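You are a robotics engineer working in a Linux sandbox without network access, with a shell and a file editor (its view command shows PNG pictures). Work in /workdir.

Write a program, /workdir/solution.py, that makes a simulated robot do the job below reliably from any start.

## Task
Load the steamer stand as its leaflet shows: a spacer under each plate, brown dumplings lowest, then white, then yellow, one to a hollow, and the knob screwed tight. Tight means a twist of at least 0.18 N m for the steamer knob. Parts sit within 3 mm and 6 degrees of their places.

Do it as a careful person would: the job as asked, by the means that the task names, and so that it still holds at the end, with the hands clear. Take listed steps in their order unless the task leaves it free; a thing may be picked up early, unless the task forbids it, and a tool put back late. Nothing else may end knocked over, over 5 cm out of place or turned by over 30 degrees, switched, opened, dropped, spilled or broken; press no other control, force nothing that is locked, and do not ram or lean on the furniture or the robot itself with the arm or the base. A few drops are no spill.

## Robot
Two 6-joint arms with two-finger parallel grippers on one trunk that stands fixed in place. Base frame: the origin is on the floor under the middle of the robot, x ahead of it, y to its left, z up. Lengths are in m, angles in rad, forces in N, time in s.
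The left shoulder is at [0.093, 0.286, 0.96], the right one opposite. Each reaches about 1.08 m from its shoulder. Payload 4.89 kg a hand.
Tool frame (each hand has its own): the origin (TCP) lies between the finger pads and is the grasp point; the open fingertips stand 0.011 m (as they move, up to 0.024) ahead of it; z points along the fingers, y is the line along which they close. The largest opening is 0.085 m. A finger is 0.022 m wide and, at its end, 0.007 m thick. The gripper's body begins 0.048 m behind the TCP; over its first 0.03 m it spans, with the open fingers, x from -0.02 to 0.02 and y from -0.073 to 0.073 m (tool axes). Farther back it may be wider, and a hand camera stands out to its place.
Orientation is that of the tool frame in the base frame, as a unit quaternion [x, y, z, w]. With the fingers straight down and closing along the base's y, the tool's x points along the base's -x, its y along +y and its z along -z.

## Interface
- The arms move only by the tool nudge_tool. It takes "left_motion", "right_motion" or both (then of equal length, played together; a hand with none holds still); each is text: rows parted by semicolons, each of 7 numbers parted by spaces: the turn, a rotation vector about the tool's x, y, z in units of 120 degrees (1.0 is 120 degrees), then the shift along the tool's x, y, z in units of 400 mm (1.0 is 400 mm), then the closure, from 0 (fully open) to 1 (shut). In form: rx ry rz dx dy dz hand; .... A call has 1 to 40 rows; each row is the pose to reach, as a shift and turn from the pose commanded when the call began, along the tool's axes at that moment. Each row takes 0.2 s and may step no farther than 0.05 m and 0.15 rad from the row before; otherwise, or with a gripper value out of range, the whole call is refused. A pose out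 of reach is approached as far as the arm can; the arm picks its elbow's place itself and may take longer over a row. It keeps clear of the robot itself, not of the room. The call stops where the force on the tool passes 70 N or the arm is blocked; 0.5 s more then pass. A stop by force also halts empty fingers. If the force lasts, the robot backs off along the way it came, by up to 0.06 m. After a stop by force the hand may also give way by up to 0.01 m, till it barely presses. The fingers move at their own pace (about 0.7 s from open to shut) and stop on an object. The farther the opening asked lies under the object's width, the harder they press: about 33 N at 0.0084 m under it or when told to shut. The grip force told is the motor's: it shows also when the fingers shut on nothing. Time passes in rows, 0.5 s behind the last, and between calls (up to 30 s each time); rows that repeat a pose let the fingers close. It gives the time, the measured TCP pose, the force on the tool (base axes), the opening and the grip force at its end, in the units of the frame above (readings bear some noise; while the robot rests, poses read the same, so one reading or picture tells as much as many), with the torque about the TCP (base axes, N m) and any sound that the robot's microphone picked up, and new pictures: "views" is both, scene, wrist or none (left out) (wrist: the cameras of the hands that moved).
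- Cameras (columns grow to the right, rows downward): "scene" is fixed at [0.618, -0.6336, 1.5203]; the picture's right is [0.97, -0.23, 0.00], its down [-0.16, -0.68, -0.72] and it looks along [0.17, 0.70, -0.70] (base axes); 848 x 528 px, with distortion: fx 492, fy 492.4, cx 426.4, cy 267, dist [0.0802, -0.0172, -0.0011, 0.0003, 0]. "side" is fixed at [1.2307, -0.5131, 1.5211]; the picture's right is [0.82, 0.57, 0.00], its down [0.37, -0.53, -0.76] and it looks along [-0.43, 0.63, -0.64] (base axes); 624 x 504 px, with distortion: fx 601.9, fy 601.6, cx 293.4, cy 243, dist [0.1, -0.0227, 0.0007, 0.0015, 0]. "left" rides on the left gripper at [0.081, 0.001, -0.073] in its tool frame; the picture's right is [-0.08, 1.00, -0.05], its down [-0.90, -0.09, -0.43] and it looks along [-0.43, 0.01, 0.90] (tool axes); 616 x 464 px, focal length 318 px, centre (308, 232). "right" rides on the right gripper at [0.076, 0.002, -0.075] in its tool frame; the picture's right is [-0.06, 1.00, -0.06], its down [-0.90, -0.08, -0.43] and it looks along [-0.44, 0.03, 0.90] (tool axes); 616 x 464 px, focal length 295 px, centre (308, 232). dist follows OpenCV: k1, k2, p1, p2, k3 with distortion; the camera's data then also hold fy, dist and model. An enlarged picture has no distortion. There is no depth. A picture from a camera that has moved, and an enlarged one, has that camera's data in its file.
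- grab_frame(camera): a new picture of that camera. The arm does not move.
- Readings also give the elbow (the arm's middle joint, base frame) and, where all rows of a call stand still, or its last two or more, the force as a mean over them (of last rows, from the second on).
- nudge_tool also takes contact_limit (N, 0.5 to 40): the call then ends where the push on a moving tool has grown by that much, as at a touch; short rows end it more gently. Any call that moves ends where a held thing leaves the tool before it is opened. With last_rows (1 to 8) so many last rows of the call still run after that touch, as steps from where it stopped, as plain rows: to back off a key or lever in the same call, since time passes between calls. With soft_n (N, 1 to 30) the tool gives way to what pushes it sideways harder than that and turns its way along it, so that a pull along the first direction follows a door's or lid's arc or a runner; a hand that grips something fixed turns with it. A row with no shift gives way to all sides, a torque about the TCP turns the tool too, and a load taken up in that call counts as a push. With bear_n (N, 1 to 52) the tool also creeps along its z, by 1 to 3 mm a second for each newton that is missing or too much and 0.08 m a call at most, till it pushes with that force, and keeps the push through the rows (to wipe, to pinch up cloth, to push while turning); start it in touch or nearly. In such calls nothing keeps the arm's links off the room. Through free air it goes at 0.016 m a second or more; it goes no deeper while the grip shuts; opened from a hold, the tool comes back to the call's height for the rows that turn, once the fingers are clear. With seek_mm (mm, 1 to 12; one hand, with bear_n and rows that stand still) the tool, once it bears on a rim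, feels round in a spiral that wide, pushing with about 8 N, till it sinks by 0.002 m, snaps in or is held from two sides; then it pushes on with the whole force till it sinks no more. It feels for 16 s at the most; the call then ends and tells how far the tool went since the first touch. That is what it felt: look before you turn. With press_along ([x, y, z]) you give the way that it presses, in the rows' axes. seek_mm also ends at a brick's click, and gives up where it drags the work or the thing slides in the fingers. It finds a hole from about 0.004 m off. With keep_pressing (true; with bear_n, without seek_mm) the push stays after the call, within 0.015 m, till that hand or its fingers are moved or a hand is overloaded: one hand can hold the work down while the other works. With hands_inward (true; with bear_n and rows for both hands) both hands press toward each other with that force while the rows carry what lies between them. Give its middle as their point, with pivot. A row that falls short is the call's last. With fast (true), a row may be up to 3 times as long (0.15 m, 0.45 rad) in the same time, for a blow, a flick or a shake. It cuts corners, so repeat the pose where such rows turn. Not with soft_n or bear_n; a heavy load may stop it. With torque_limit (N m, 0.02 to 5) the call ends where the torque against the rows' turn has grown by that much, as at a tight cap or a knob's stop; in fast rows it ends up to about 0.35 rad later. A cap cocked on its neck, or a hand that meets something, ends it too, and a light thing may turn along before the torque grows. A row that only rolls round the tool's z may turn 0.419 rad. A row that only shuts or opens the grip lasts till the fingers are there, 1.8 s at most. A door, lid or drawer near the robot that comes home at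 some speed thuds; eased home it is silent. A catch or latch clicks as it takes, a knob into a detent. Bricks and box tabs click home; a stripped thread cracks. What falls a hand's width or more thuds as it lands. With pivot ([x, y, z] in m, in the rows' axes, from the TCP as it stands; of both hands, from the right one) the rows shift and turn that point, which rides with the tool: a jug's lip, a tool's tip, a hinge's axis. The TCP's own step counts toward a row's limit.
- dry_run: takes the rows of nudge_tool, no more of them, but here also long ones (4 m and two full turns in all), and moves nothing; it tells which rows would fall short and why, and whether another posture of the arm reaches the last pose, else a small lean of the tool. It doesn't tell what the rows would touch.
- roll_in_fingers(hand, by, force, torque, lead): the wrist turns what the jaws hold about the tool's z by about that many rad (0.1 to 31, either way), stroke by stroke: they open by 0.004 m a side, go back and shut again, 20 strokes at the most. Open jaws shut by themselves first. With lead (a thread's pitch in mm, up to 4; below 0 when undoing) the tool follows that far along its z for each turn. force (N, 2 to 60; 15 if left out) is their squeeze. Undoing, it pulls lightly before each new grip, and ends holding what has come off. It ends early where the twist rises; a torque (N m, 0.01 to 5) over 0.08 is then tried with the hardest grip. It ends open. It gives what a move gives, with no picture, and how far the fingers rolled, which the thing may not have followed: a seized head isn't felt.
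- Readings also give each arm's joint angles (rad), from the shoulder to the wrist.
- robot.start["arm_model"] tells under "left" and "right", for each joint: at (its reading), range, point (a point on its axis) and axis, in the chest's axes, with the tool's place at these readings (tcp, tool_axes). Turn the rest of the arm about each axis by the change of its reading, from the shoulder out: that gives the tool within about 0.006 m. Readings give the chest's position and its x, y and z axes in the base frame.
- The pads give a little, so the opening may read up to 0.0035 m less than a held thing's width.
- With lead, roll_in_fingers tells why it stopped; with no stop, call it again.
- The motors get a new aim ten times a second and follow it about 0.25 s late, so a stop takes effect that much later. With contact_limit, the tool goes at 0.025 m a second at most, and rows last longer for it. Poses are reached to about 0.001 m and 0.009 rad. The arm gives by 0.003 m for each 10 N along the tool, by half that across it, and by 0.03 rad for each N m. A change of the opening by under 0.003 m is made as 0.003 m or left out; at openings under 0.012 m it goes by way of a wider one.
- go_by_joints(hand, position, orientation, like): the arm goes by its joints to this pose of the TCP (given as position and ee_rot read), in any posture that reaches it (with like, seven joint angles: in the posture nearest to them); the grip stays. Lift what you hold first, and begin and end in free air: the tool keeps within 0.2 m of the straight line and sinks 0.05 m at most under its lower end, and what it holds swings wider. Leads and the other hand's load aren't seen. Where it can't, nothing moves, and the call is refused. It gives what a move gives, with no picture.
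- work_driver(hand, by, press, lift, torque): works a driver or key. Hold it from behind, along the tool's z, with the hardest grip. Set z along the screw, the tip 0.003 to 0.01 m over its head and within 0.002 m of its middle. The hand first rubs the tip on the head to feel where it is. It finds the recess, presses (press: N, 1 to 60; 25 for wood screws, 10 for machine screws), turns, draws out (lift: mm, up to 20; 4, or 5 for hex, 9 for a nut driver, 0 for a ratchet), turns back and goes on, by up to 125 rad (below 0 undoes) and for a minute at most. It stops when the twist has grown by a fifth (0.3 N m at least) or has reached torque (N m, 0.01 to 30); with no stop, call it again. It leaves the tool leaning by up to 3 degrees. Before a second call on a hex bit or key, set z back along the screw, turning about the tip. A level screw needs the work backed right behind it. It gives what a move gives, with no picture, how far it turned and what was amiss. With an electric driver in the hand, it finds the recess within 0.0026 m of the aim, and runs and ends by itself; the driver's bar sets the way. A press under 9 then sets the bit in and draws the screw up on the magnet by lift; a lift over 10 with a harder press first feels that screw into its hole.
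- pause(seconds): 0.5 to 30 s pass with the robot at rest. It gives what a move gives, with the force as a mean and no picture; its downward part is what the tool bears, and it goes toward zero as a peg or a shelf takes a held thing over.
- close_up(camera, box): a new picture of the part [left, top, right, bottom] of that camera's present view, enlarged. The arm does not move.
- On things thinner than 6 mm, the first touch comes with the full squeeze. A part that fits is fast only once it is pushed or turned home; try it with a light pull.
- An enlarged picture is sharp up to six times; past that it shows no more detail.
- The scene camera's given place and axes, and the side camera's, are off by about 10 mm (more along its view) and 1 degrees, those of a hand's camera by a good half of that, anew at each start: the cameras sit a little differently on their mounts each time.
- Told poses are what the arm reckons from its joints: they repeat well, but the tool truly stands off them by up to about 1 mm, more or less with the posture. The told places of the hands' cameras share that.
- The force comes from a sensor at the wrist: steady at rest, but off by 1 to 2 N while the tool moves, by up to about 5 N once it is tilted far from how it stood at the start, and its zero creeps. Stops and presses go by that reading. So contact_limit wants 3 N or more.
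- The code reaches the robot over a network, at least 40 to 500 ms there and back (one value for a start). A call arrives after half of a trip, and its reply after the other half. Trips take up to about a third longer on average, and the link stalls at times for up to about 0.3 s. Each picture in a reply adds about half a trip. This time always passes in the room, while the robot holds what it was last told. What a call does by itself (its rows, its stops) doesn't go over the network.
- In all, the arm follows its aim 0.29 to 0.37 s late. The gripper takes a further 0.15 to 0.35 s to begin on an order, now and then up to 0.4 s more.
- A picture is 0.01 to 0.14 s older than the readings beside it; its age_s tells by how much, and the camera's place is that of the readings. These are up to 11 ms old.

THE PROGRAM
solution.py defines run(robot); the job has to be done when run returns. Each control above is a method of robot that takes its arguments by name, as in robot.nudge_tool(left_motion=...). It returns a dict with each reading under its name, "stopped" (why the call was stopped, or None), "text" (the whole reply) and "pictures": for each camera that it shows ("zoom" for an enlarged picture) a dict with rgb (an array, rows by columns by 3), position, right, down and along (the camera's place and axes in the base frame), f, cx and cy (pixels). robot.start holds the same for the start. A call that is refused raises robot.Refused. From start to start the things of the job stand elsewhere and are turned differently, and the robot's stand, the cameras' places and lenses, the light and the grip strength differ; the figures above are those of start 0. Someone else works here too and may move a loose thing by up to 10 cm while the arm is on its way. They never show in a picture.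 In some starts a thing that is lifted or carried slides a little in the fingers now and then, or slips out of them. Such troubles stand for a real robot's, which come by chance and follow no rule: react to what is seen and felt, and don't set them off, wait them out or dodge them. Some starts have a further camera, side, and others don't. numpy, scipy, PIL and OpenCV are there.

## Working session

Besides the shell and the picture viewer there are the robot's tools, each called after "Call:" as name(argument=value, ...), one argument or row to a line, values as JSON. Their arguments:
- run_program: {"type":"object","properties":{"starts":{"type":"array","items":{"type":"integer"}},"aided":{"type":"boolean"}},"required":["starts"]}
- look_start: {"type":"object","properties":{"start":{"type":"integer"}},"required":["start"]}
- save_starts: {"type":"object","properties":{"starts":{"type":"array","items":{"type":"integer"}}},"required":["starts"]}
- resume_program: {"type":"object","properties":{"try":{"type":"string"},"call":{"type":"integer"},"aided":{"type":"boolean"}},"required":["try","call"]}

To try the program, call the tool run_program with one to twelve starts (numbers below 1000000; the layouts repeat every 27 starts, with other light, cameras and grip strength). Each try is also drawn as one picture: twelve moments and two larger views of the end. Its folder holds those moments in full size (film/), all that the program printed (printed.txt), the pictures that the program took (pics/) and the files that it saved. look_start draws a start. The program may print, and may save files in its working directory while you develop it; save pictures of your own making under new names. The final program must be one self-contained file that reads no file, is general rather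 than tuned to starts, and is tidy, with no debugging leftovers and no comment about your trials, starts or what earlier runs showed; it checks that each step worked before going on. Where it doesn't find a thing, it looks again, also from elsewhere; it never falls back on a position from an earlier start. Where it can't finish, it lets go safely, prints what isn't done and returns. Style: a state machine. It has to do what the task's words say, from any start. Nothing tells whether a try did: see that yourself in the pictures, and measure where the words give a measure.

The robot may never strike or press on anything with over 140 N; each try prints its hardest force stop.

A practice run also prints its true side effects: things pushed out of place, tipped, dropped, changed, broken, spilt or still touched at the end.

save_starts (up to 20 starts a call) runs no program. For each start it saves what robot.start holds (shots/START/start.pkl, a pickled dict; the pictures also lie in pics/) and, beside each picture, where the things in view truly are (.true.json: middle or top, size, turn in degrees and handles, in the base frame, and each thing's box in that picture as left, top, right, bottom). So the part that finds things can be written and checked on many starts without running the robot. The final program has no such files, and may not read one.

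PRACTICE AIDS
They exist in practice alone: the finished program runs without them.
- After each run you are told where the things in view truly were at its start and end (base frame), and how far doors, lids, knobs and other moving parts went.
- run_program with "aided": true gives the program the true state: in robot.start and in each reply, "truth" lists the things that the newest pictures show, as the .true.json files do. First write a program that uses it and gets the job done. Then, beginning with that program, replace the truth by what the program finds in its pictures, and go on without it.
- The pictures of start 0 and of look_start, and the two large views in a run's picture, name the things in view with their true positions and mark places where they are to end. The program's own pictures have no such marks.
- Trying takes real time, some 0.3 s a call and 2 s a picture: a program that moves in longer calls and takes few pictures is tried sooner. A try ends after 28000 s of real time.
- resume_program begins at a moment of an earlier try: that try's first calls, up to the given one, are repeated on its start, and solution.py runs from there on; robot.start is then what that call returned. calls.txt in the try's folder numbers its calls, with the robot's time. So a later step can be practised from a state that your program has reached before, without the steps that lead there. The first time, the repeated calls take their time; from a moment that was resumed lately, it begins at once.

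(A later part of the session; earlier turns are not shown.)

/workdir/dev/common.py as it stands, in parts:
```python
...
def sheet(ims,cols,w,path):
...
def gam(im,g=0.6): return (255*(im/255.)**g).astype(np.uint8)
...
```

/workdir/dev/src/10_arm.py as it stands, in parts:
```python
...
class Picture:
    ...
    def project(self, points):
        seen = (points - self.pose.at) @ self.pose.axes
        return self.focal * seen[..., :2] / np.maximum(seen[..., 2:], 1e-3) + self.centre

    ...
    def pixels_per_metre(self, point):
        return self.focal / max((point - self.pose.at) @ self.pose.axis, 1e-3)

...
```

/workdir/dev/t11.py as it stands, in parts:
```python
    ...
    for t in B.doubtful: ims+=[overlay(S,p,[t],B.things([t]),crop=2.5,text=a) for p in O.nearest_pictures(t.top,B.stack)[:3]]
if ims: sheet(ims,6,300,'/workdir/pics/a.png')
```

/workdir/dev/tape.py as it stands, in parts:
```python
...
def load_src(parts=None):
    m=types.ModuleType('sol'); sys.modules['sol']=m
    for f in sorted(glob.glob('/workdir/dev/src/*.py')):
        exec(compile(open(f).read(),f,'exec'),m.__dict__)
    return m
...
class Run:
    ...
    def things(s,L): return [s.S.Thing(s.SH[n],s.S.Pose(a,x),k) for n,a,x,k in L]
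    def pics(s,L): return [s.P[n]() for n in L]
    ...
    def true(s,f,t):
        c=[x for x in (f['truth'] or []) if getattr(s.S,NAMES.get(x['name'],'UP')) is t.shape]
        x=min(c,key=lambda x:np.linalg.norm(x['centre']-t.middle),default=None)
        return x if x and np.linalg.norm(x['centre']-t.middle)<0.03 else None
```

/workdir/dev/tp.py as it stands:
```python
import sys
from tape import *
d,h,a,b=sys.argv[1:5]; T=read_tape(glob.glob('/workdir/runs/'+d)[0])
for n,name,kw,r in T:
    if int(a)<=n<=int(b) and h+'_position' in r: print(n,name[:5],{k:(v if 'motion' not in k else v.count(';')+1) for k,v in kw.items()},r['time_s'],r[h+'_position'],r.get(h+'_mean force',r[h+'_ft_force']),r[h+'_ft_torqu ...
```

```bash
cd /workdir/dev; python tp.py 023_start15 right 430 433 | cut -c1-170; python tp.py 023_start22 right 519 522 | cut -c1-170; python tp.py 023_start22 right 575 578 | cut -c1-170; cd ../runs; sed -n '489,500p' 023_start15/log.txt | cut -c1-150;  sed -n '513,523p;616,620p' 023_start22/log.txt | cut -c1-150; awk '/^EXAMINE/{e=1} /^PLAN/{e=0} e&&/brown/' 023_start15/log.txt | grep -E "tilt=(0|1|2|17.|180)$" | sed -E 's/at .*\] tilt ([0-9.]+) truth: d=/\1/' | awk '{printf "%s %s t%s %s;%s", $1,$3,$4,$NF,(NR%4?" ":"\n")}' | head -20
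```

```text
430 nudge {'right_motion': 1} 818.5 [0.6714, -0.1249, 0.8336] [-2.03, -2.48, 2.48] [0.23, 0.07, 0.34] 0.0451 0.1
432 nudge {'contact_limit': 4, 'right_motion': 13} 822.3 [0.6717, -0.125, 0.7742] [-2.1, -2.6, 2.9] [0.27, 0.06, 0.37] 0.0451 0.0
433 nudge {'right_motion': 1} 823.2 [0.6717, -0.1249, 0.7743] [-1.89, -2.6, 2.67] [0.28, 0.05, 0.37] 0.0451 0.1
519 nudge {'right_motion': 1} 966.8 [0.6259, -0.3293, 0.8322] [0.22, -3.86, 0.39] [0.42, 0.12, 0.34] 0.0435 0.1
521 nudge {'contact_limit': 4, 'right_motion': 12} 970.3 [0.6258, -0.3291, 0.7757] [0.3, -3.9, 0.2] [0.42, 0.09, 0.34] 0.0435 0.0
522 nudge {'right_motion': 1} 971.2 [0.6257, -0.3291, 0.7758] [0.25, -3.86, 0.05] [0.42, 0.06, 0.34] 0.0435 0.0
575 nudge {'right_motion': 1} 1100.9 [0.6447, -0.3291, 0.8311] [-0.28, 2.12, 1.19] [-0.2, -0.21, 0.22] 0.0431 0.1
577 nudge {'contact_limit': 4, 'right_motion': 13} 1104.6 [0.6451, -0.3287, 0.7732] [-0.3, 2.2, 0.4] [-0.2, -0.09, 0.22] 0.0431 0.0
578 nudge {'right_motion': 1} 1105.5 [0.6451, -0.3286, 0.7733] [-0.24, 2.04, 0.48] [-0.2, -0.09, 0.21] 0.0431 0.1
EXAMINE  #420 t=792.9
  fit366 brown  q=0.42 at [ 0.6867 -0.1324  0.7588] moved [ 1.6 -1.6  0. ] tilt 0.0 truth: d=[ 4.7 -2.4 -6.2] tilt=98
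  fit367 brown  q=0.89 at [ 0.6816 -0.1293  0.7653] moved [-3.4  1.5 -0.4] tilt 95.9 truth: d=[-0.4  0.7  0.3] tilt=98
  fit368 brown  q=0.88 at [ 0.6816 -0.1293  0.7653] moved [ 0. -0.  0.] tilt 96.1 truth: d=[-0.4  0.7  0.3] tilt=98
  fit369 brown  q=0.88 at [ 0.6823 -0.1296  0.7654] moved [ 0.2 -0.1  0. ] tilt 82.5 truth: d=[0.3 0.4 0.4] tilt=98
PLAN  #428 t=810.0
   right brown dumpling [ 0.682 -0.129  0.765] att [156. -58.   0.] aside [ 0.68  -0.135  0.748] cpu 2.5
APPROACH  #428 t=810.0
  fit370 brown  q=0.84 at [ 0.6817 -0.1295  0.7653] moved [ 0.  -0.2  0. ] tilt 96.1 truth: d=[-0.3  0.5  0.3] tilt=98
GRASP  #431 t=818.5
   #432 nudge_tool t=822.3: stopped in row 13 (right hand): the force on the tool changed by as much as was asked
  !! Setback('the hand met something on its way to the brown dumpling')
EXAMINE  #509 t=940.3
  fit364 brown  q=0.41 at [ 0.6369 -0.3306  0.7548] moved [ 6.8 -1.1  0. ] tilt 0.0 truth: d=[ 2.9 -1.6 -6.2] tilt=98
  fit365 brown  q=0.86 at [ 0.6342 -0.3291  0.7608] moved [ 4.   0.3 -0.4] tilt 83.3 truth: d=[ 0.2 -0.1 -0.2] tilt=98
  fit366 brown  q=0.86 at [ 0.6341 -0.3292  0.7609] moved [-0.1 -0.   0. ] tilt 82.9 truth: d=[ 0.1 -0.2 -0.1] tilt=98
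  fit367 brown  q=0.85 at [ 0.6347 -0.3291  0.7608] moved [ 0.1 -0.  -0. ] tilt 98.1 truth: d=[ 0.7 -0.1 -0.2] tilt=98
PLAN  #517 t=957.8
   right brown dumpling [ 0.634 -0.329  0.761] att [ 3. 36.  0.] aside [ 0.62  -0.33   0.745] cpu 0.7
APPROACH  #517 t=957.8
  fit368 brown  q=0.90 at [ 0.6333 -0.329   0.7609] moved [-0.8  0.2  0. ] tilt 82.9 truth: d=[-0.7  0.  -0.1] tilt=98
GRASP  #520 t=966.8
   #521 nudge_tool t=970.3: stopped in row 12 (right hand): the force on the tool changed by as much as was asked
   right brown dumpling [ 0.635 -0.329  0.761] att [  2. -45.   0.] aside [ 0.62  -0.33   0.745] cpu 1.4
APPROACH  #573 t=1090.6
  fit453 brown  q=0.91 at [ 0.6349 -0.329   0.7609] moved [ 0.3 -0.  -0. ] tilt 99.2 truth: d=[ 0.9  0.  -0.1] tilt=98
GRASP  #576 t=1100.9
   #577 nudge_tool t=1104.6: stopped in row 13 (right hand): the force on the tool changed by as much as was asked
fit335 q=0.88 t0.0[-0.4 tilt=180; fit336 q=0.92 t179.8[-0.5 tilt=180; fit337 q=0.93 t179.7[-0.5 tilt=180; fit338 q=0.92 t0.3[-0.5 tilt=180;
fit482 q=0.89 t0.0[ tilt=0; fit483 q=0.91 t178.0[ tilt=0; fit484 q=0.93 t179.8[ tilt=0; fit485 q=0.92 t0.4[0.1 tilt=0;
fit502 q=0.88 t0.0[-0.7 tilt=180; fit503 q=0.93 t0.3[-0.8 tilt=180; fit504 q=0.93 t0.2[-0.8 tilt=180; fit505 q=0.94 t179.9[-0.8 tilt=180;
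fit522 q=0.87 t0.0[-0.5 tilt=180; fit523 q=0.92 t0.7[-0.6 tilt=180; fit524 q=0.92 t0.6[-0.6 tilt=180; fit525 q=0.92 t179.4[-0.6 tilt=180;
fit542 q=0.84 t0.0[ tilt=180; fit543 q=0.89 t176.4[ tilt=180; fit544 q=0.90 t176.9[ tilt=180; fit545 q=0.89 t0.8[0.1 tilt=180;
fit553 q=0.78 t146.8[-0.6 tilt=0; fit554 q=0.89 t168.8[-0.6 tilt=0; fit555 q=0.90 t6.8[-0.6 tilt=0; 
```

```bash
cd /workdir/dev; cat > t15.py <<'E'
from tape import *
S=load_src(); ims=[]
for a in sys.argv[1:]:
    d,k=a.split(':'); R=Run(S,d); f=R.fits[int(k)]; t=R.things(f['out'])[0]; x=R.true(f,t)
    for p in R.pics(f['pics'])[:4]:
        c=p.project(t.middle); r=t.extent*p.pixels_per_metre(t.middle)*1.3; k=300/(2*r); o=c-r
        im=gam(cv2.warpAffine(np.ascontiguousarray(p.rgb[...,::-1]),np.array([[k,0,-k*o[0]],[0,k,-k*o[1]]]),(300,300),flags=cv2.INTER_CUBIC),0.8)
        cv2.putText(im,'%s tilt %s'%(a,x and x['tilt']),(4,16),0,0.5,(0,255,255),1); ims.append(im)
sheet(ims,4,300,'/workdir/pics/a.png')
E
grep -nE "fit.*white.*tilt=([1-9][0-9]+)" ../runs/023_start*/log.txt | sed -E 's/ at .*\] tilt/ tilt/' | cut -c9-120 | awk 'NR%3==0' | head -20; python t15.py 023_start15:336 023_start15:483 023_start17:279
```

```text
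023_start17/log.txt:409:  fit261 white  q=0.85 tilt=118
023_start17/log.txt:429:  fit279 white  q=0.80 tilt=118
023_start22/log.txt:899:  fit655 white  q=0.94 tilt=117
023_start22/log.txt:953:  fit703 white  q=0.92 tilt=117
023_start22/log.txt:1034:  fit743 white  q=0.96 tilt=117
023_start22/log.txt:1039:  fit746 white  q=0.77 tilt=92
023_start22/log.txt:1050:  fit749 white  q=0.93 tilt=70
023_start22/log.txt:1056:  fit752 white  q=0.88 tilt=70
023_start22/log.txt:1060:  fit755 white  q=0.72 tilt=70
023_start22/log.txt:1071:  fit759 white  q=0.83 tilt=70
```

View /workdir/pics/a.png

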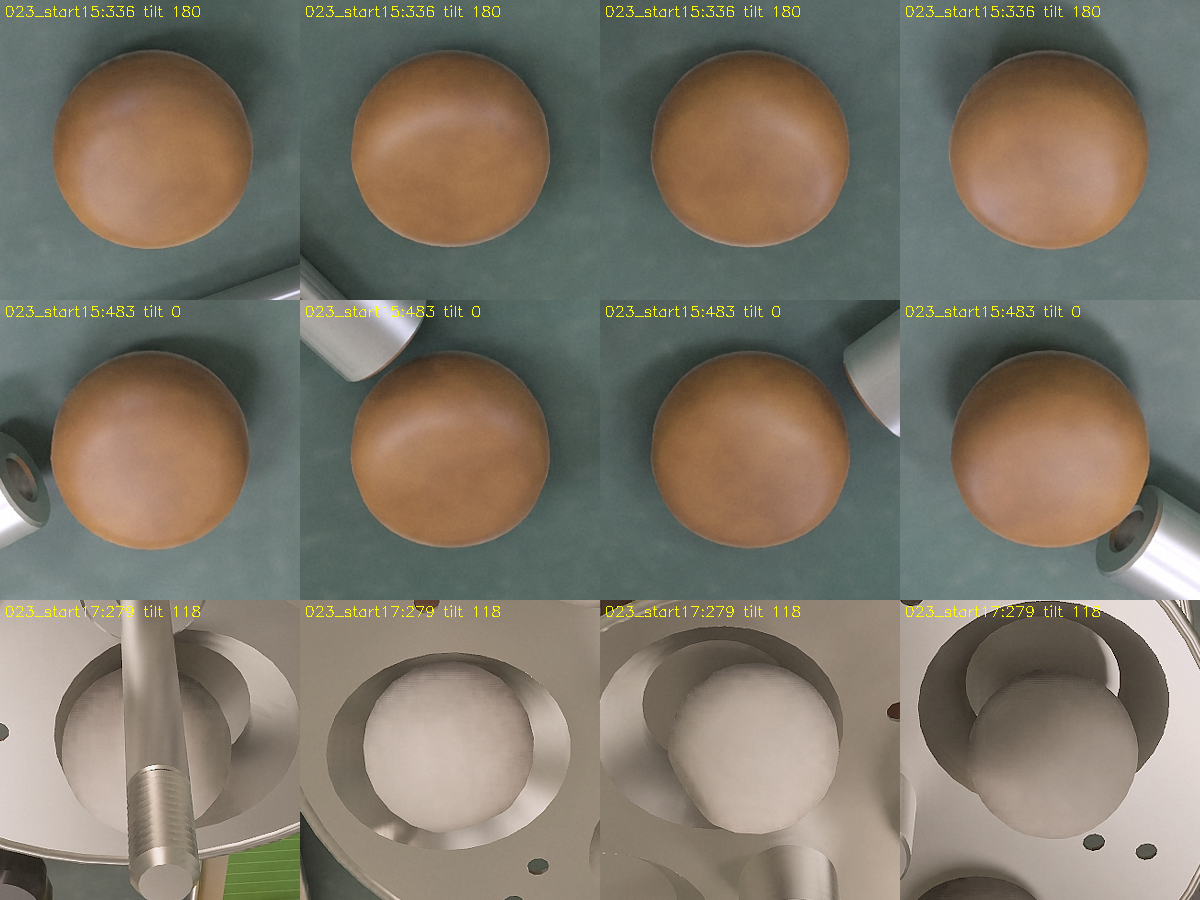

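```bash
cd /workdir/dev && ls -la . src && cat build.sh && wc -l src/* && cat src/10_arm.py src/15_shapes.py
```

```text
.:
total 200
drwxr-xr-x 4 agent agent 4096 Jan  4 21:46 .
drwxr-xr-x 8 agent agent 4096 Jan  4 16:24 ..
-rwxr-xr-x 1 agent agent  206 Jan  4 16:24 build.sh
drwxr-xr-x 2 agent agent 4096 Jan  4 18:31 cache
-rw-r--r-- 1 agent agent  810 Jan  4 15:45 cal006.pkl
-rw-r--r-- 1 agent agent 1146 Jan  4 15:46 cal006j.pkl
-rw-r--r-- 1 agent agent 3619 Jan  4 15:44 cal1.py
-rw-r--r-- 1 agent agent 1685 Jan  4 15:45 cal2.py
-rw-r--r-- 1 agent agent 1082 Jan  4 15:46 cal3.py
-rw-r--r-- 1 agent agent 1503 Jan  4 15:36 common.py
-rw-r--r-- 1 agent agent 2152 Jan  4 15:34 e1.py
-rw-r--r-- 1 agent agent 1464 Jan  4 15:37 e2.py
-rw-r--r-- 1 agent agent 1705 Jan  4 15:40 e3.py
-rw-r--r-- 1 agent agent 2529 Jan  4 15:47 e4.py
-rw-r--r-- 1 agent agent  952 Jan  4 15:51 e5.py
-rw-r--r-- 1 agent agent  712 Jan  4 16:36 e6.py
-rw-r--r-- 1 agent agent  373 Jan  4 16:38 ed.py
-rw-r--r-- 1 agent agent 2074 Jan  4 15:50 geo.py
-rw-r--r-- 1 agent agent 1207 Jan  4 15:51 hook.py
-rw-r--r-- 1 agent agent 4294 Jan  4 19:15 hook2.py
-rw-r--r-- 1 agent agent 2945 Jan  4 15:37 lib0.py
-rw-r--r-- 1 agent agent  563 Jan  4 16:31 show.py
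-rw-r--r-- 1 agent agent  858 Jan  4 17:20 sq.py
-rw-r--r-- 1 agent agent 1374 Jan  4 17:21 sq2.py
drwxr-xr-x 2 agent agent 4096 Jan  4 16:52 src
-rw-r--r-- 1 agent agent  848 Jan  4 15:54 t1.py
-rw-r--r-- 1 agent agent  814 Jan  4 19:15 t10.py
-rw-r--r-- 1 agent agent  935 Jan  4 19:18 t11.py
-rw-r--r-- 1 agent agent  821 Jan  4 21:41 t12.py
-rw-r--r-- 1 agent agent 1038 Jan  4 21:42 t13.py
-rw-r--r-- 1 agent agent  865 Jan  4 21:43 t14.py
-rw-r--r-- 1 agent agent  570 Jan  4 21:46 t15.py
-rw-r--r-- 1 agent agent  995 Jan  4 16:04 t2.py
-rw-r--r-- 1 agent agent 1262 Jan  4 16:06 t3.py
-rw-r--r-- 1 agent agent  833 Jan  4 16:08 t4.py
-rw-r--r-- 1 agent agent 1251 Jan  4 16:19 t5.py
-rw-r--r-- 1 agent agent 1465 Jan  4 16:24 t6.py
-rw-r--r-- 1 agent agent 1133 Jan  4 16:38 t7.py
-rw-r--r-- 1 agent agent 1243 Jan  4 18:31 t8.py
-rw-r--r-- 1 agent agent 1715 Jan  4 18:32 t9.py
-rw-r--r-- 1 agent agent 4638 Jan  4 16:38 tape.py
-rw-r--r-- 1 agent agent  386 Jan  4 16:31 tp.py
-rw-r--r-- 1 agent agent  381 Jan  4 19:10 tr.py
-rw-r--r-- 1 agent agent 1580 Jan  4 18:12 x1.py
-rw-r--r-- 1 agent agent 1709 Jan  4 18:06 x2.py
-rw-r--r-- 1 agent agent 1516 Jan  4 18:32 x3.py
-rw-r--r-- 1 agent agent  210 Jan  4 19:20 x4.py
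-rw-r--r-- 1 agent agent  490 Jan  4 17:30 xs.py

src:
total 108
drwxr-xr-x 2 agent agent  4096 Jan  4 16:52 .
drwxr-xr-x 4 agent agent  4096 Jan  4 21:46 ..
-rw-r--r-- 1 agent agent 16622 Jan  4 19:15 10_arm.py
-rw-r--r-- 1 agent agent  9029 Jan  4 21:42 15_shapes.py
-rw-r--r-- 1 agent agent  8103 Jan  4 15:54 20_cal.py
-rw-r--r-- 1 agent agent  9368 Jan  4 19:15 30_fit.py
-rw-r--r-- 1 agent agent 14593 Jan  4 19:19 40_over.py
-rw-r--r-- 1 agent agent 13600 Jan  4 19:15 50_plan.py
-rw-r--r-- 1 agent agent 15889 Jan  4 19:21 60_job.py
#!/bin/bash
cd /workdir/dev
if [ "$1" = final ]; then cat src/*.py > ../solution.py; else cat src/*.py hook.py hook2.py "$@" > ../solution.py; fi
python -m py_compile ../solution.py && wc -l ../solution.py
  408 src/10_arm.py
  175 src/15_shapes.py
  155 src/20_cal.py
  164 src/30_fit.py
  270 src/40_over.py
  257 src/50_plan.py
  345 src/60_job.py
 1774 total
"""Loads the steamer stand: spacer, plate and four dumplings, three times over, then the knob.

Lengths are in metres and angles in radians unless a name says otherwise.
"""
import contextlib
import dataclasses
import enum
import functools
import itertools

import cv2
import numpy as np
from scipy import ndimage
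from scipy.spatial.distance import cdist
from scipy.spatial.transform import Rotation

MM = 0.001
DEG = np.pi / 180
UP = np.array([0.0, 0.0, 1.0])


class Setback(Exception):
    """A step did not work out, but may be tried again."""


# ---------------------------------------------------------------- geometry

def norm(v):
    return np.sqrt(np.einsum("...i,...i", v, v))


def unit(v):
    return v / np.maximum(norm(v), 1e-12)[..., None]


def cross(a, b):
    return a[..., [1, 2, 0]] * b[..., [2, 0, 1]] - a[..., [2, 0, 1]] * b[..., [1, 2, 0]]


def level(v):
    return v * (1, 1, 0)


def wrap(angle, period=2 * np.pi):
    return (angle + period / 2) % period - period / 2


def heading(angle):
    return np.stack([np.cos(angle), np.sin(angle), np.zeros_like(angle)], -1)


def bearing(v):
    return np.arctan2(v[..., 1], v[..., 0])


def turn(vector):
    return Rotation.from_rotvec(vector).as_matrix()


def angle_between(a, b):
    return np.arccos(np.clip(a @ b, -1, 1))


def swing(a, b):
    """The shortest rotation that takes direction a to direction b."""
    axis = cross(a, b)
    if norm(axis) < 1e-9:
        axis = cross(a, np.eye(3)[np.argmin(np.abs(a))])
    return turn(unit(axis) * angle_between(a, b))


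def attitude(yaw, lean=0.0, roll=0.0):
    """Tool axes: the fingers point down and, by lean, toward yaw; the camera is behind them."""
    (cy, cl, cr), (sy, sl, sr) = np.cos([yaw, lean, roll]), np.sin([yaw, lean, roll])
    return (np.array([[cy, -sy, 0], [sy, cy, 0], [0, 0, 1]])
            @ np.array([[cl, 0, -sl], [0, 1, 0], [sl, 0, cl]])
            @ np.array([[-1, 0, 0], [0, cr, sr], [0, sr, -cr]]))


def attitude_angles(axes):
    return np.array([bearing(-axes[:, 0]), np.arcsin(np.clip(-axes[2, 0], -1, 1)),
                     np.arctan2(axes[2, 1], -axes[2, 2])])


def apply_homography(matrix, points):
    mapped = points @ matrix[:, :2].T + matrix[:, 2]
    return mapped[..., :2] / mapped[..., 2:]


class Pose:
    """A place and three axes."""

    def __init__(self, at, axes=np.eye(3)):
        self.at, self.axes = np.array(at, float), np.array(axes, float)

    def __matmul__(self, other):
        return Pose(self.at + self.axes @ other.at, self.axes @ other.axes)

    def inverse(self):
        return Pose(-self.axes.T @ self.at, self.axes.T)

    def map(self, points):
        return points @ self.axes.T + self.at

    def shifted(self, by):
        return Pose(self.at + by, self.axes)

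    def at_height(self, z):
        return self.shifted(UP * (z - self.at[2]))

    def turned(self, rotation, about):
        return Pose(about + rotation @ (self.at - about), rotation @ self.axes)

    def righted(self):
        return self.turned(swing(self.axis, UP), self.at)

    @property
    def axis(self):
        return self.axes[:, 2]

    @property
    def tilt(self):
        return angle_between(self.axis, UP)


# ---------------------------------------------------------------- arms and cameras

FULL_GAP, JAW_STEP = 0.0852, 3 * MM
UPPER_ARM, FOREARM, WRIST_SIDE, WRIST_LINK, TOOL_LENGTH = 0.425, 0.392, 0.1339, 0.1, 0.242
PICTURE_SIZE = np.array([616, 464])


def fingertip(gap):
    """How far the fingertips stand ahead of the TCP at this opening."""
    return np.sqrt(0.0572 ** 2 - (gap / 2 - 0.0064) ** 2) - 0.0333


def finger_boxes(gap):
    """The fingers' pads, backs and links in the tool frame, each by two opposite corners."""
    tip, inner = fingertip(gap), gap / 2
    boxes = np.array([[(-0.011, inner, tip - 0.0375), (0.011, inner + 0.007, tip)],
                      [(-0.011, inner, tip - 0.0375), (0.011, inner + 0.012, tip - 0.008)],
                      [(-0.02, inner, -0.09), (0.02, 0.06 + 0.15 * gap, tip - 0.06)],
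                      [(-0.02, inner, tip - 0.06), (0.02, inner + 0.032, tip - 0.0375)]])
    return np.concatenate([boxes, boxes * (1, -1, 1)])


@functools.lru_cache
def hand_balls(gap):
    """The gripper and its camera as balls in the tool frame: rows of centre and radius."""
    boxes = [(box, 6 * MM, 0) if k % 4 < 2 else (box, 10 * MM, MM) for k, box in enumerate(finger_boxes(gap))]
    boxes += [(((-0.055, -0.018, -0.122), (-0.032, 0.018, -0.083)), 7 * MM, MM),
              (((0.066, -0.021, -0.112), (0.105, 0.021, -0.07)), 10 * MM, 5 * MM),
              (((0.03, -0.021, -0.125), (0.09, 0.021, -0.11)), 10 * MM, 3 * MM)]
    balls = [(0, 0, z, 0.0385 if z > -0.15 else 0.044) for z in np.arange(-0.24, -0.075, 0.01)]
    for (low, high), spacing, radius in boxes:
        balls += itertools.product(*(np.linspace(a, b, int(abs(b - a) / spacing) + 2) for a, b in zip(low, high)),
                                   [radius])
    return np.array(balls)


def log_colours(rgb):
    return np.log(rgb.astype(np.float32) + 12)


class Picture:
    """A hand camera's picture. Pixel centres lie at whole numbers."""

    def __init__(self, arm, data, cast=0.0):
        self.arm, self.rgb, self.cast = arm, np.ascontiguousarray(data["rgb"]), cast
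        self.focal, self.centre = data["f"], np.array([data["cx"], data["cy"]]) - 0.5
        left, _, right = np.linalg.svd(np.stack([data["right"], data["down"], data["along"]], 1))
        self.told = Pose(data["position"], left @ right)
        self.told_tool = arm.told_pose()
        self.joints = arm.joint_lines(self.told_tool)
        self.hands = [(hand, hand.told_pose(), hand.gap()) for hand in arm.body.arms]
        self.correct()

    def correct(self):
        """Places the camera by the arm's present calibration."""
        self.pose = self.arm.deviation(self.joints) @ self.told @ self.arm.mount_error

    def project(self, points):
        seen = (points - self.pose.at) @ self.pose.axes
        return self.focal * seen[..., :2] / np.maximum(seen[..., 2:], 1e-3) + self.centre

    def rays(self, pixels):
        flat = (np.asarray(pixels, float) - self.centre) / self.focal
        return flat @ self.pose.axes[:, :2].T + self.pose.axis

    def on_level(self, pixels, z):
        rays = self.rays(pixels)
        return self.pose.at + rays * (z - self.pose.at[2]) / np.minimum(rays[..., 2:], -1e-3)

    def pixels_per_metre(self, point):
        return self.focal / max((point - self.pose.at) @ self.pose.axis, 1e-3)

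    def shows(self, points, margin=0):
        pixels = self.project(points)
        return np.all((pixels > margin) & (pixels < np.array(self.rgb.shape[1::-1]) - 1 - margin), -1)

    def homography(self, z, pose=None):
        """From (x, y) on the level z to pixels."""
        pose = pose or self.pose
        lens = np.array([[self.focal, 0, self.centre[0]], [0, self.focal, self.centre[1]], [0, 0, 1]])
        return lens @ pose.axes.T @ np.column_stack([np.eye(3)[:, :2], UP * z - pose.at])


class Arm:
    """One arm with its gripper and camera. Poses given to it and by it are calibrated ones."""

    def __init__(self, body, name):
        self.body, self.name = body, name
        self.side = 1 if name == "left" else -1
        start = body.robot.start
        self.base = np.array(start["chest position"]) + start["arm_model"][name]["point"][0]
        self.joint_errors, self.mount_error = np.zeros(5), Pose(np.zeros(3))
        self.commanded, self.opening = self.told_pose(), self.gap()
        self.table_colour = self.close_up_cast = np.zeros(3)
        self.lens = Picture(self, start["pictures"][name])
        self.mount = self.lens.told_tool.inverse() @ self.lens.told

    def reading(self, name):
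        return self.body.readings[f"{self.name}_{name}"]

    def gap(self):
        return self.reading("finger_gap")

    def squeeze(self):
        return self.reading("finger_force")

    def told_pose(self):
        return Pose(self.reading("position"), Rotation.from_quat(self.reading("ee_rot")).as_matrix())

    def calibrated(self, told):
        return self.deviation(self.joint_lines(told)) @ told

    def pose(self):
        return self.calibrated(self.told_pose())

    def aim(self):
        """The commanded pose; the arm rests within a millimetre of it."""
        return self.calibrated(self.commanded)

    def reckon(self, commanded):
        """Keeps track of the commanded pose, which the readings show only to within the arm's play."""
        miss = commanded.inverse() @ self.told_pose()
        twist = Rotation.from_matrix(miss.axes).as_rotvec()
        share = 0.2 if norm(miss.at) < 2.5 * MM and norm(twist) < 2 * DEG else 1
        self.commanded = commanded @ Pose(share * miss.at, turn(share * twist))

    def azimuth(self, pose):
        offset = pose.at - TOOL_LENGTH * pose.axis - self.base
        return bearing(offset) + self.side * np.arcsin(min(WRIST_SIDE / norm(offset[:2]), 1))

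    def joint_lines(self, pose):
        """A point on each of the first five joints' axes, and those axes."""
        outward = heading(self.azimuth(pose))
        across = np.array([-outward[1], outward[0], 0])
        link = unit(cross(pose.axis, across))
        flange = pose.at - TOOL_LENGTH * pose.axis
        wrist = flange - WRIST_LINK * link + self.side * WRIST_SIDE * across
        span = norm(wrist - self.base)
        rise = np.arctan2(wrist[2] - self.base[2], (wrist - self.base) @ outward) + np.arccos(
            min((span ** 2 + UPPER_ARM ** 2 - FOREARM ** 2) / (2 * span * UPPER_ARM), 1))
        elbow = self.base + UPPER_ARM * (np.cos(rise) * outward + np.sin(rise) * UP)
        return (np.array([self.base, self.base, elbow, wrist, flange]),
                np.array([UP, across, across, across, link]))

    def deviation(self, joint_lines):
        """What the joints' zero errors do to the hand in this posture."""
        points, axes = joint_lines
        return Pose(self.joint_errors @ cross(points, axes), turn(self.joint_errors @ axes))

    def reaches(self, pose, reserve=0.006):
        points, axes = self.joint_lines(pose)
        return (0.25 < norm(points[3] - self.base) < UPPER_ARM + FOREARM - reserve
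                and angle_between(-pose.axes[:, 0], axes[4]) < 165 * DEG
                and abs(pose.axis @ axes[1]) < 0.9)

    def within_reach(self, pose):
        """The pose, drawn toward the shoulder as far as the arm needs."""
        for _ in range(40):
            if norm(self.joint_lines(pose)[0][3] - self.base) < UPPER_ARM + FOREARM - 0.003:
                break
            pose = pose.shifted(0.004 * unit(level(self.base - pose.at)))
        return pose

    def balls(self, pose, gap):
        """The hand, the wrist and the forearm at this pose: rows of centre and radius."""
        hand = hand_balls(round(gap, 3))
        (_, _, elbow, wrist, flange), axes = self.joint_lines(pose)
        corners = elbow, wrist, flange - WRIST_LINK * axes[4], flange
        links = np.concatenate([np.linspace(a, b, 8) for a, b in zip(corners, corners[1:])])
        return np.r_[np.c_[pose.map(hand[:, :3]), hand[:, 3]], np.c_[links, np.full(len(links), 0.075)]]

    def coordinates(self, pose):
        """Place and attitude angles, with the yaw counted within the wrist's range."""
        angles, azimuth = attitude_angles(pose.axes), self.azimuth(pose)
        angles[0] = azimuth + wrap(angles[0] - azimuth)
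        return np.r_[pose.at, angles]

    def path(self, waypoints, step, start=None):
        poses, here = [], self.coordinates(start or self.aim())
        for waypoint in waypoints:
            change = self.coordinates(waypoint) - here
            count = int(np.ceil(max(norm(change[:3]) / step, norm(change[3:]) / 0.13, 1)))
            for i in range(1, count + 1):
                values = here + change * i / count
                poses.append(self.within_reach(Pose(values[:3], attitude(*values[3:]))))
            here = here + change
        return poses

    def commands(self, waypoints, step):
        """The path in the arm's own reckoning."""
        poses = [self.deviation(self.joint_lines(pose)).inverse() @ pose for pose in self.path(waypoints, step)]
        return poses or [self.commanded]

    def rows(self, poses):
        origin, closure = self.commanded.inverse(), np.clip(1 - self.opening / FULL_GAP, 0, 1)
        steps = [origin @ pose for pose in poses]
        return "; ".join(" ".join(f"{value:.6f}" for value in (
            *Rotation.from_matrix(step.axes).as_rotvec() / (120 * DEG), *step.at / 0.4, closure))
            for step in steps)

    def move(self, *waypoints, opening=None, **options):
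        """Goes through the waypoints; returns why it stopped short, or None."""
        if opening is not None:
            self.opening = opening
        return self.body.move({self: waypoints}, **options)

    def set_opening(self, opening):
        self.move(opening=opening)

    def pinch(self, width):
        """Closes gently to that width: the jaws come to a rest, and then make the least step that they can."""
        self.set_opening(width + JAW_STEP)
        rested = self.gap()
        for share in (0.53, 0.6, 0.67, 0.77, 0.87, 1):
            self.set_opening(width + (1 - share) * JAW_STEP)
            if self.gap() < rested - 0.4 * JAW_STEP:
                break

    def seek_down(self):
        """Bears down lightly and feels for a way on."""
        self.move(settle=2, bear_n=8, seek_mm=3, press_along=(-self.commanded.axes[2]).tolist())
        self.reckon(self.told_pose())

    def roll(self, **options):
        """Turns what the jaws hold, and lets go; returns why it ended early, or an empty text."""
        stopped = self.body.call("roll_in_fingers", hand=self.name, **options)
        self.reckon(self.told_pose())
        self.opening = self.gap()
        return stopped or ""

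    def picture(self):
        return Picture(self, self.body.robot.grab_frame(camera=self.name)["pictures"][self.name])

    def close_up(self, point, radius):
        """An enlarged picture of the ball of that radius about the point."""
        seen = (self.pose() @ self.mount).inverse().map(point)
        depth = max(seen[2], 0.02)
        half = max(self.lens.focal * radius * norm(seen) / depth ** 2, PICTURE_SIZE[1] / 12)
        half = half * PICTURE_SIZE / PICTURE_SIZE[1]
        if half[1] > 0.45 * PICTURE_SIZE[1]:
            return self.picture()
        middle = np.clip(self.lens.focal * seen[:2] / depth + self.lens.centre, half, PICTURE_SIZE - half)
        return self.enlarged([int(round(value)) for value in (*middle - half, *middle + half)])

    def enlarged(self, box):
        reply = self.body.robot.close_up(camera=self.name, box=box)
        return Picture(self, reply["pictures"]["zoom"], self.close_up_cast)

    def learn_close_up_cast(self):
        """Sees how the colours of enlarged pictures differ from those of plain ones."""
        left, top, right, bottom = box = [int(value) for value in (*PICTURE_SIZE // 8, *PICTURE_SIZE * 7 // 8)]
        plain = self.picture().rgb[top:bottom, left:right]
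        enlarged = cv2.resize(self.enlarged(box).rgb, plain.shape[1::-1], interpolation=cv2.INTER_AREA)
        self.close_up_cast = np.mean(log_colours(enlarged) - log_colours(plain), (0, 1))


class Body:
    """The link to the robot, with its newest readings."""

    def __init__(self, robot):
        self.robot, self.readings, self.arms = robot, robot.start, ()
        self.left, self.right = self.arms = Arm(self, "left"), Arm(self, "right")

    def other(self, arm):
        return self.right if arm is self.left else self.left

    def call(self, control, **arguments):
        self.readings = getattr(self.robot, control)(**arguments)
        return self.readings["stopped"]

    def move(self, waypoints, step=0.04, settle=0, **options):
        """Moves one arm or both; returns why they stopped short, or None."""
        paths = {arm: arm.commands(points, step) for arm, points in waypoints.items()}
        length = max(map(len, paths.values())) + settle
        for first in range(0, length, 40):
            parts = {arm: (path + path[-1:] * length)[first:min(first + 40, length)] for arm, path in paths.items()}
            stopped = self.call("nudge_tool", **options,
                                **{f"{arm.name}_motion": arm.rows(part) for arm, part in parts.items()})
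            for arm, part in parts.items():
                arm.reckon(arm.told_pose() if stopped else part[-1])
            if stopped:
                return stopped
        return None


# ---------------------------------------------------------------- the things of the job

STEEL = (0.5, 0.16, -0.02)


class Shape:
    """A solid of revolution about z, given in mm at its nominal size.

    pieces: convex profiles of (radius, height); rings: creases (x, y, z, radius, slopes of the normals of
    the faces that show them, in degrees); detail: how closely real things follow the profiles;
    grips: how high over its foot the fingertips may end, best first; width: across it there;
    tone: its brightness, red over green and green over blue, as logarithms against the table's;
    clear: the share of its outline that close-ups show at least, if it is there.
    """
    CELL = 0.25 * MM

    def __init__(self, name, pieces, grips, width, clear, rings=(), detail=0.12, tone=STEEL, soft=False):
        self.name, self.clear, self.tone, self.soft, self.detail = name, clear, tone, soft, detail * MM
        self.grips, self.width = np.array(grips) * MM, width * MM
        profiles = [np.array(piece) * MM for piece in pieces]
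        self.radius, self.height = np.concatenate(profiles).max(0)
        self.waist = np.mean([z for r, z in np.concatenate(profiles) if r > 0.95 * self.radius])
        circle = heading(np.linspace(0, 2 * np.pi, 72, endpoint=False))
        self.pieces = [np.concatenate([r * circle + z * UP for r, z in profile]) for profile in profiles]
        self.rings = [((r * circle + (x, y, z)) * MM, np.array(slopes) * DEG) for x, y, z, r, *slopes in rings]
        section = np.zeros((1200, 600), np.uint8)
        for profile in profiles:
            corners = np.concatenate([profile, profile[::-1] * (-1, 1)]) / self.CELL + (0, 200)
            cv2.fillPoly(section, [np.round(corners).astype(np.int32)], 1)
        self.section = self.CELL * (ndimage.distance_transform_edt(1 - section)
                                    - ndimage.distance_transform_edt(section) + section)

    def likeness(self, logs):
        """How well colours, as logarithms against the table's, match this shape's: from 0 to 1."""
        tone = np.stack([logs.mean(-1), logs[..., 0] - logs[..., 1], logs[..., 1] - logs[..., 2]], -1)
        spread = np.r_[0.4, 0.07 + 0.16 * np.abs(np.subtract(self.tone[1:], (0.16, -0.04)))]
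        return np.exp(-0.5 * norm((tone - self.tone) / spread) ** 2)


QUARTERS = heading(np.arange(4) * 90 * DEG)
HOLLOWS = (43.7 * QUARTERS + 3 * UP) * MM
COLLAR_HEIGHT = 12.4 * MM


def tube_end(radius, z, side):
    """The creases of a chamfered tube's upper (side 1) or lower (side -1) end."""
    return [(0, 0, z - side * depth, r, *(side * np.array(slopes))) for depth, r, *slopes in
            ((0.7, radius, 0, 45), (0, radius - 0.7, 45, 90), (0, 5.1, 90), (0.7, 4.4, 90, 135))]


STAND = Shape("stand", [[(67.5, 0), (67.5, 5.5), (15.5, 12.4)], [(4, 12.4), (4, 189.3), (2.6, 190.7)]],
              grips=[150], width=8, clear=0.38,
              rings=[(0, 0, 5.5, 67.5, 0, 82), (0, 0, 12.4, 15.5, 90), (0, 0, 190.7, 2.6, 45, 90)])
SPACER = Shape("spacer", [[(9.3, 0), (10, 0.7), (10, 23.3), (9.3, 24)]],
               grips=[9], width=20, clear=0.47, rings=tube_end(10, 24, 1) + tube_end(10, 0, -1))
PLATE = Shape("plate", [[(77.2, 10.8), (78, 12), (77.2, 13)], [(11, 12.4), (11, 29.3), (10.3, 30)]],
              grips=[14.2], width=22, clear=0.38,
              rings=tube_end(11, 30, 1) + [(43.7 * x, 43.7 * y, 12.4, 25.1, 90) for x, y, _ in QUARTERS]
              + [(r * x, r * y, 12.4, 2.3, 90) for r in (50.5, 62.7) for x, y, _ in QUARTERS @ turn(45 * DEG * UP)])
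KNOB = Shape("knob", [[(9.5, 0), (9.5, 16)], [(9.5, 16), (14.5, 20.5), (15.6, 24), (15.6, 34), (13.3, 37)]],
             grips=[19, 23], width=31, clear=0.5, rings=[(0, 0, 37, 13.3, 40, 90), (0, 0, 0, 4.4, -90)],
             detail=0.35, tone=(-0.5, 0.15, -0.04))
BROWN = Shape("brown dumpling", [[(12, 0), (16.8, 3.3), (18.1, 8), (18.1, 13.6), (16.8, 18), (12.7, 21.2), (3, 22.2)]],
              grips=[6.5, 10.8], width=36, clear=0.66, detail=0.35, tone=(0, 0.48, 0.27), soft=True)
WHITE = Shape("white dumpling", [[(16.8 * np.cos(a), 14.3 + 16.8 * np.sin(a)) for a in np.linspace(-58.3, 85, 14) * DEG]],
              grips=[8.5, 11], width=34, clear=0.6, rings=[(0, 0, 0, 8.9, -55, -90)],
              detail=0.3, tone=(0.75, 0.17, -0.03), soft=True)
YELLOW = Shape("yellow dumpling", [[(14, 0), (16.1, 2), (17.5, 8.5), (16.9, 14), (13.9, 20.5), (1.2, 35.5)]],
               grips=[6.5, 10.8], width=35.2, clear=0.55, detail=0.45, tone=(0.33, 0.32, 0.6), soft=True)
DUMPLINGS = BROWN, WHITE, YELLOW


class Thing:
    """A shape at a pose; the pose's origin is the middle of its foot."""

    def __init__(self, shape, pose, scale):
        self.shape, self.pose, self.scale = shape, pose, scale

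    @property
    def height(self):
        return self.shape.height * self.scale

    @property
    def radius(self):
        return self.shape.radius * self.scale

    @property
    def width(self):
        return self.shape.width * self.scale

    @property
    def extent(self):
        return np.hypot(self.radius, self.height / 2)

    @property
    def middle(self):
        return self.pose.map(UP * self.height / 2)

    @property
    def waist(self):
        """The middle of its widest part."""
        return self.pose.map(UP * self.shape.waist * self.scale)

    @property
    def lowest(self):
        return min(self.pose.at[2], self.pose.map(np.concatenate(self.shape.pieces) * self.scale)[:, 2].min())

    @property
    def lies(self):
        return self.pose.tilt > 25 * DEG

    @property
    def top(self):
        return self.pose.map(UP * self.height)

    def at_pose(self, pose):
        return Thing(self.shape, pose, self.scale)

    def hull(self):
        """Points round it, down to the level of its foot."""
        points = np.concatenate(self.shape.pieces)[::4] * self.scale
        return self.pose.map(points if self.lies else np.r_[points, level(points)])

    def pointed(self, direction):
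        """Its pose, turned about its waist till its axis has that direction."""
        return self.pose.turned(swing(self.pose.axis, direction), self.waist)

    def spins(self, period, step):
        """Its pose, turned about its own axis by each step of the period."""
        return [self.pose @ Pose(np.zeros(3), turn(spin * UP)) for spin in np.arange(0, period - step / 2, step)]

    def distance(self, points):
        """From its surface to each point; negative inside."""
        local = (points - self.pose.at) @ self.pose.axes / (self.scale * Shape.CELL)
        cells = np.stack([local[..., 2] + 200.5, np.hypot(local[..., 0], local[..., 1]) + 0.5], -1)
        inside = np.clip(cells, 0, np.array(self.shape.section.shape) - 1)
        rows, columns = np.moveaxis(inside.astype(int), -1, 0)
        return self.scale * (self.shape.section[rows, columns] + 0.7 * Shape.CELL * norm(cells - inside))

    def hides(self, points, eye):
        rays, hidden = unit(eye - points), np.zeros(len(points), bool)
        nearest = np.sum((self.middle - points) * rays, 1)
        chord = np.sqrt(np.maximum(self.extent ** 2 - norm(self.middle - points) ** 2 + nearest ** 2, 0))
        levels = (np.array([[0], [self.height]]) - (points - self.pose.at) @ self.pose.axis) / (
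            rays @ self.pose.axis + 1e-9)
        enter = np.maximum(np.maximum(nearest - chord, levels.min(0)), MM)
        leave = np.min([nearest + chord, levels.max(0), norm(eye - points)], 0)
        through = leave > enter
        if through.any():
            samples = points[through] + np.linspace(enter[through], leave[through], 32)[..., None] * rays[through]
            hidden[through] = self.distance(samples).min(0) < -0.4 * MM
        return hidden

    def outline(self, picture):
        """Points on the edges that face the camera, and the edges' normals in the picture."""
        points, normals = [], []
        for corners, slopes in [(piece, ()) for piece in self.shape.pieces] + self.shape.rings:
            corners = self.pose.map(corners * self.scale)
            pixels = picture.project(corners)
            hull = cv2.convexHull(pixels.astype(np.float32), returnPoints=False)[:, 0]
            hull = np.append(hull, hull[0])
            sides = np.diff(corners[hull], axis=0)
            run = np.append(0, np.cumsum(norm(sides)))
            count = int(160 * np.sqrt(run[-1])) + 1
            part, side = np.modf(np.interp((np.arange(count) + 0.5) * run[-1] / count, run, np.arange(len(run))))
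            side, facing = side.astype(int), np.ones(count, bool)
            edge = corners[hull[side]] + part[:, None] * sides[side]
            for slope in slopes:
                face = np.cos(slope) * unit(edge - corners.mean(0)) + np.sin(slope) * self.pose.axis
                facing &= np.sum(face * unit(picture.pose.at - edge), 1) > 0.02
            points.append(edge[facing])
            normals.append(unit(np.diff(pixels[hull], axis=0)[side[facing], ::-1] * (1, -1)))
        return np.concatenate(points), np.concatenate(normals)
```

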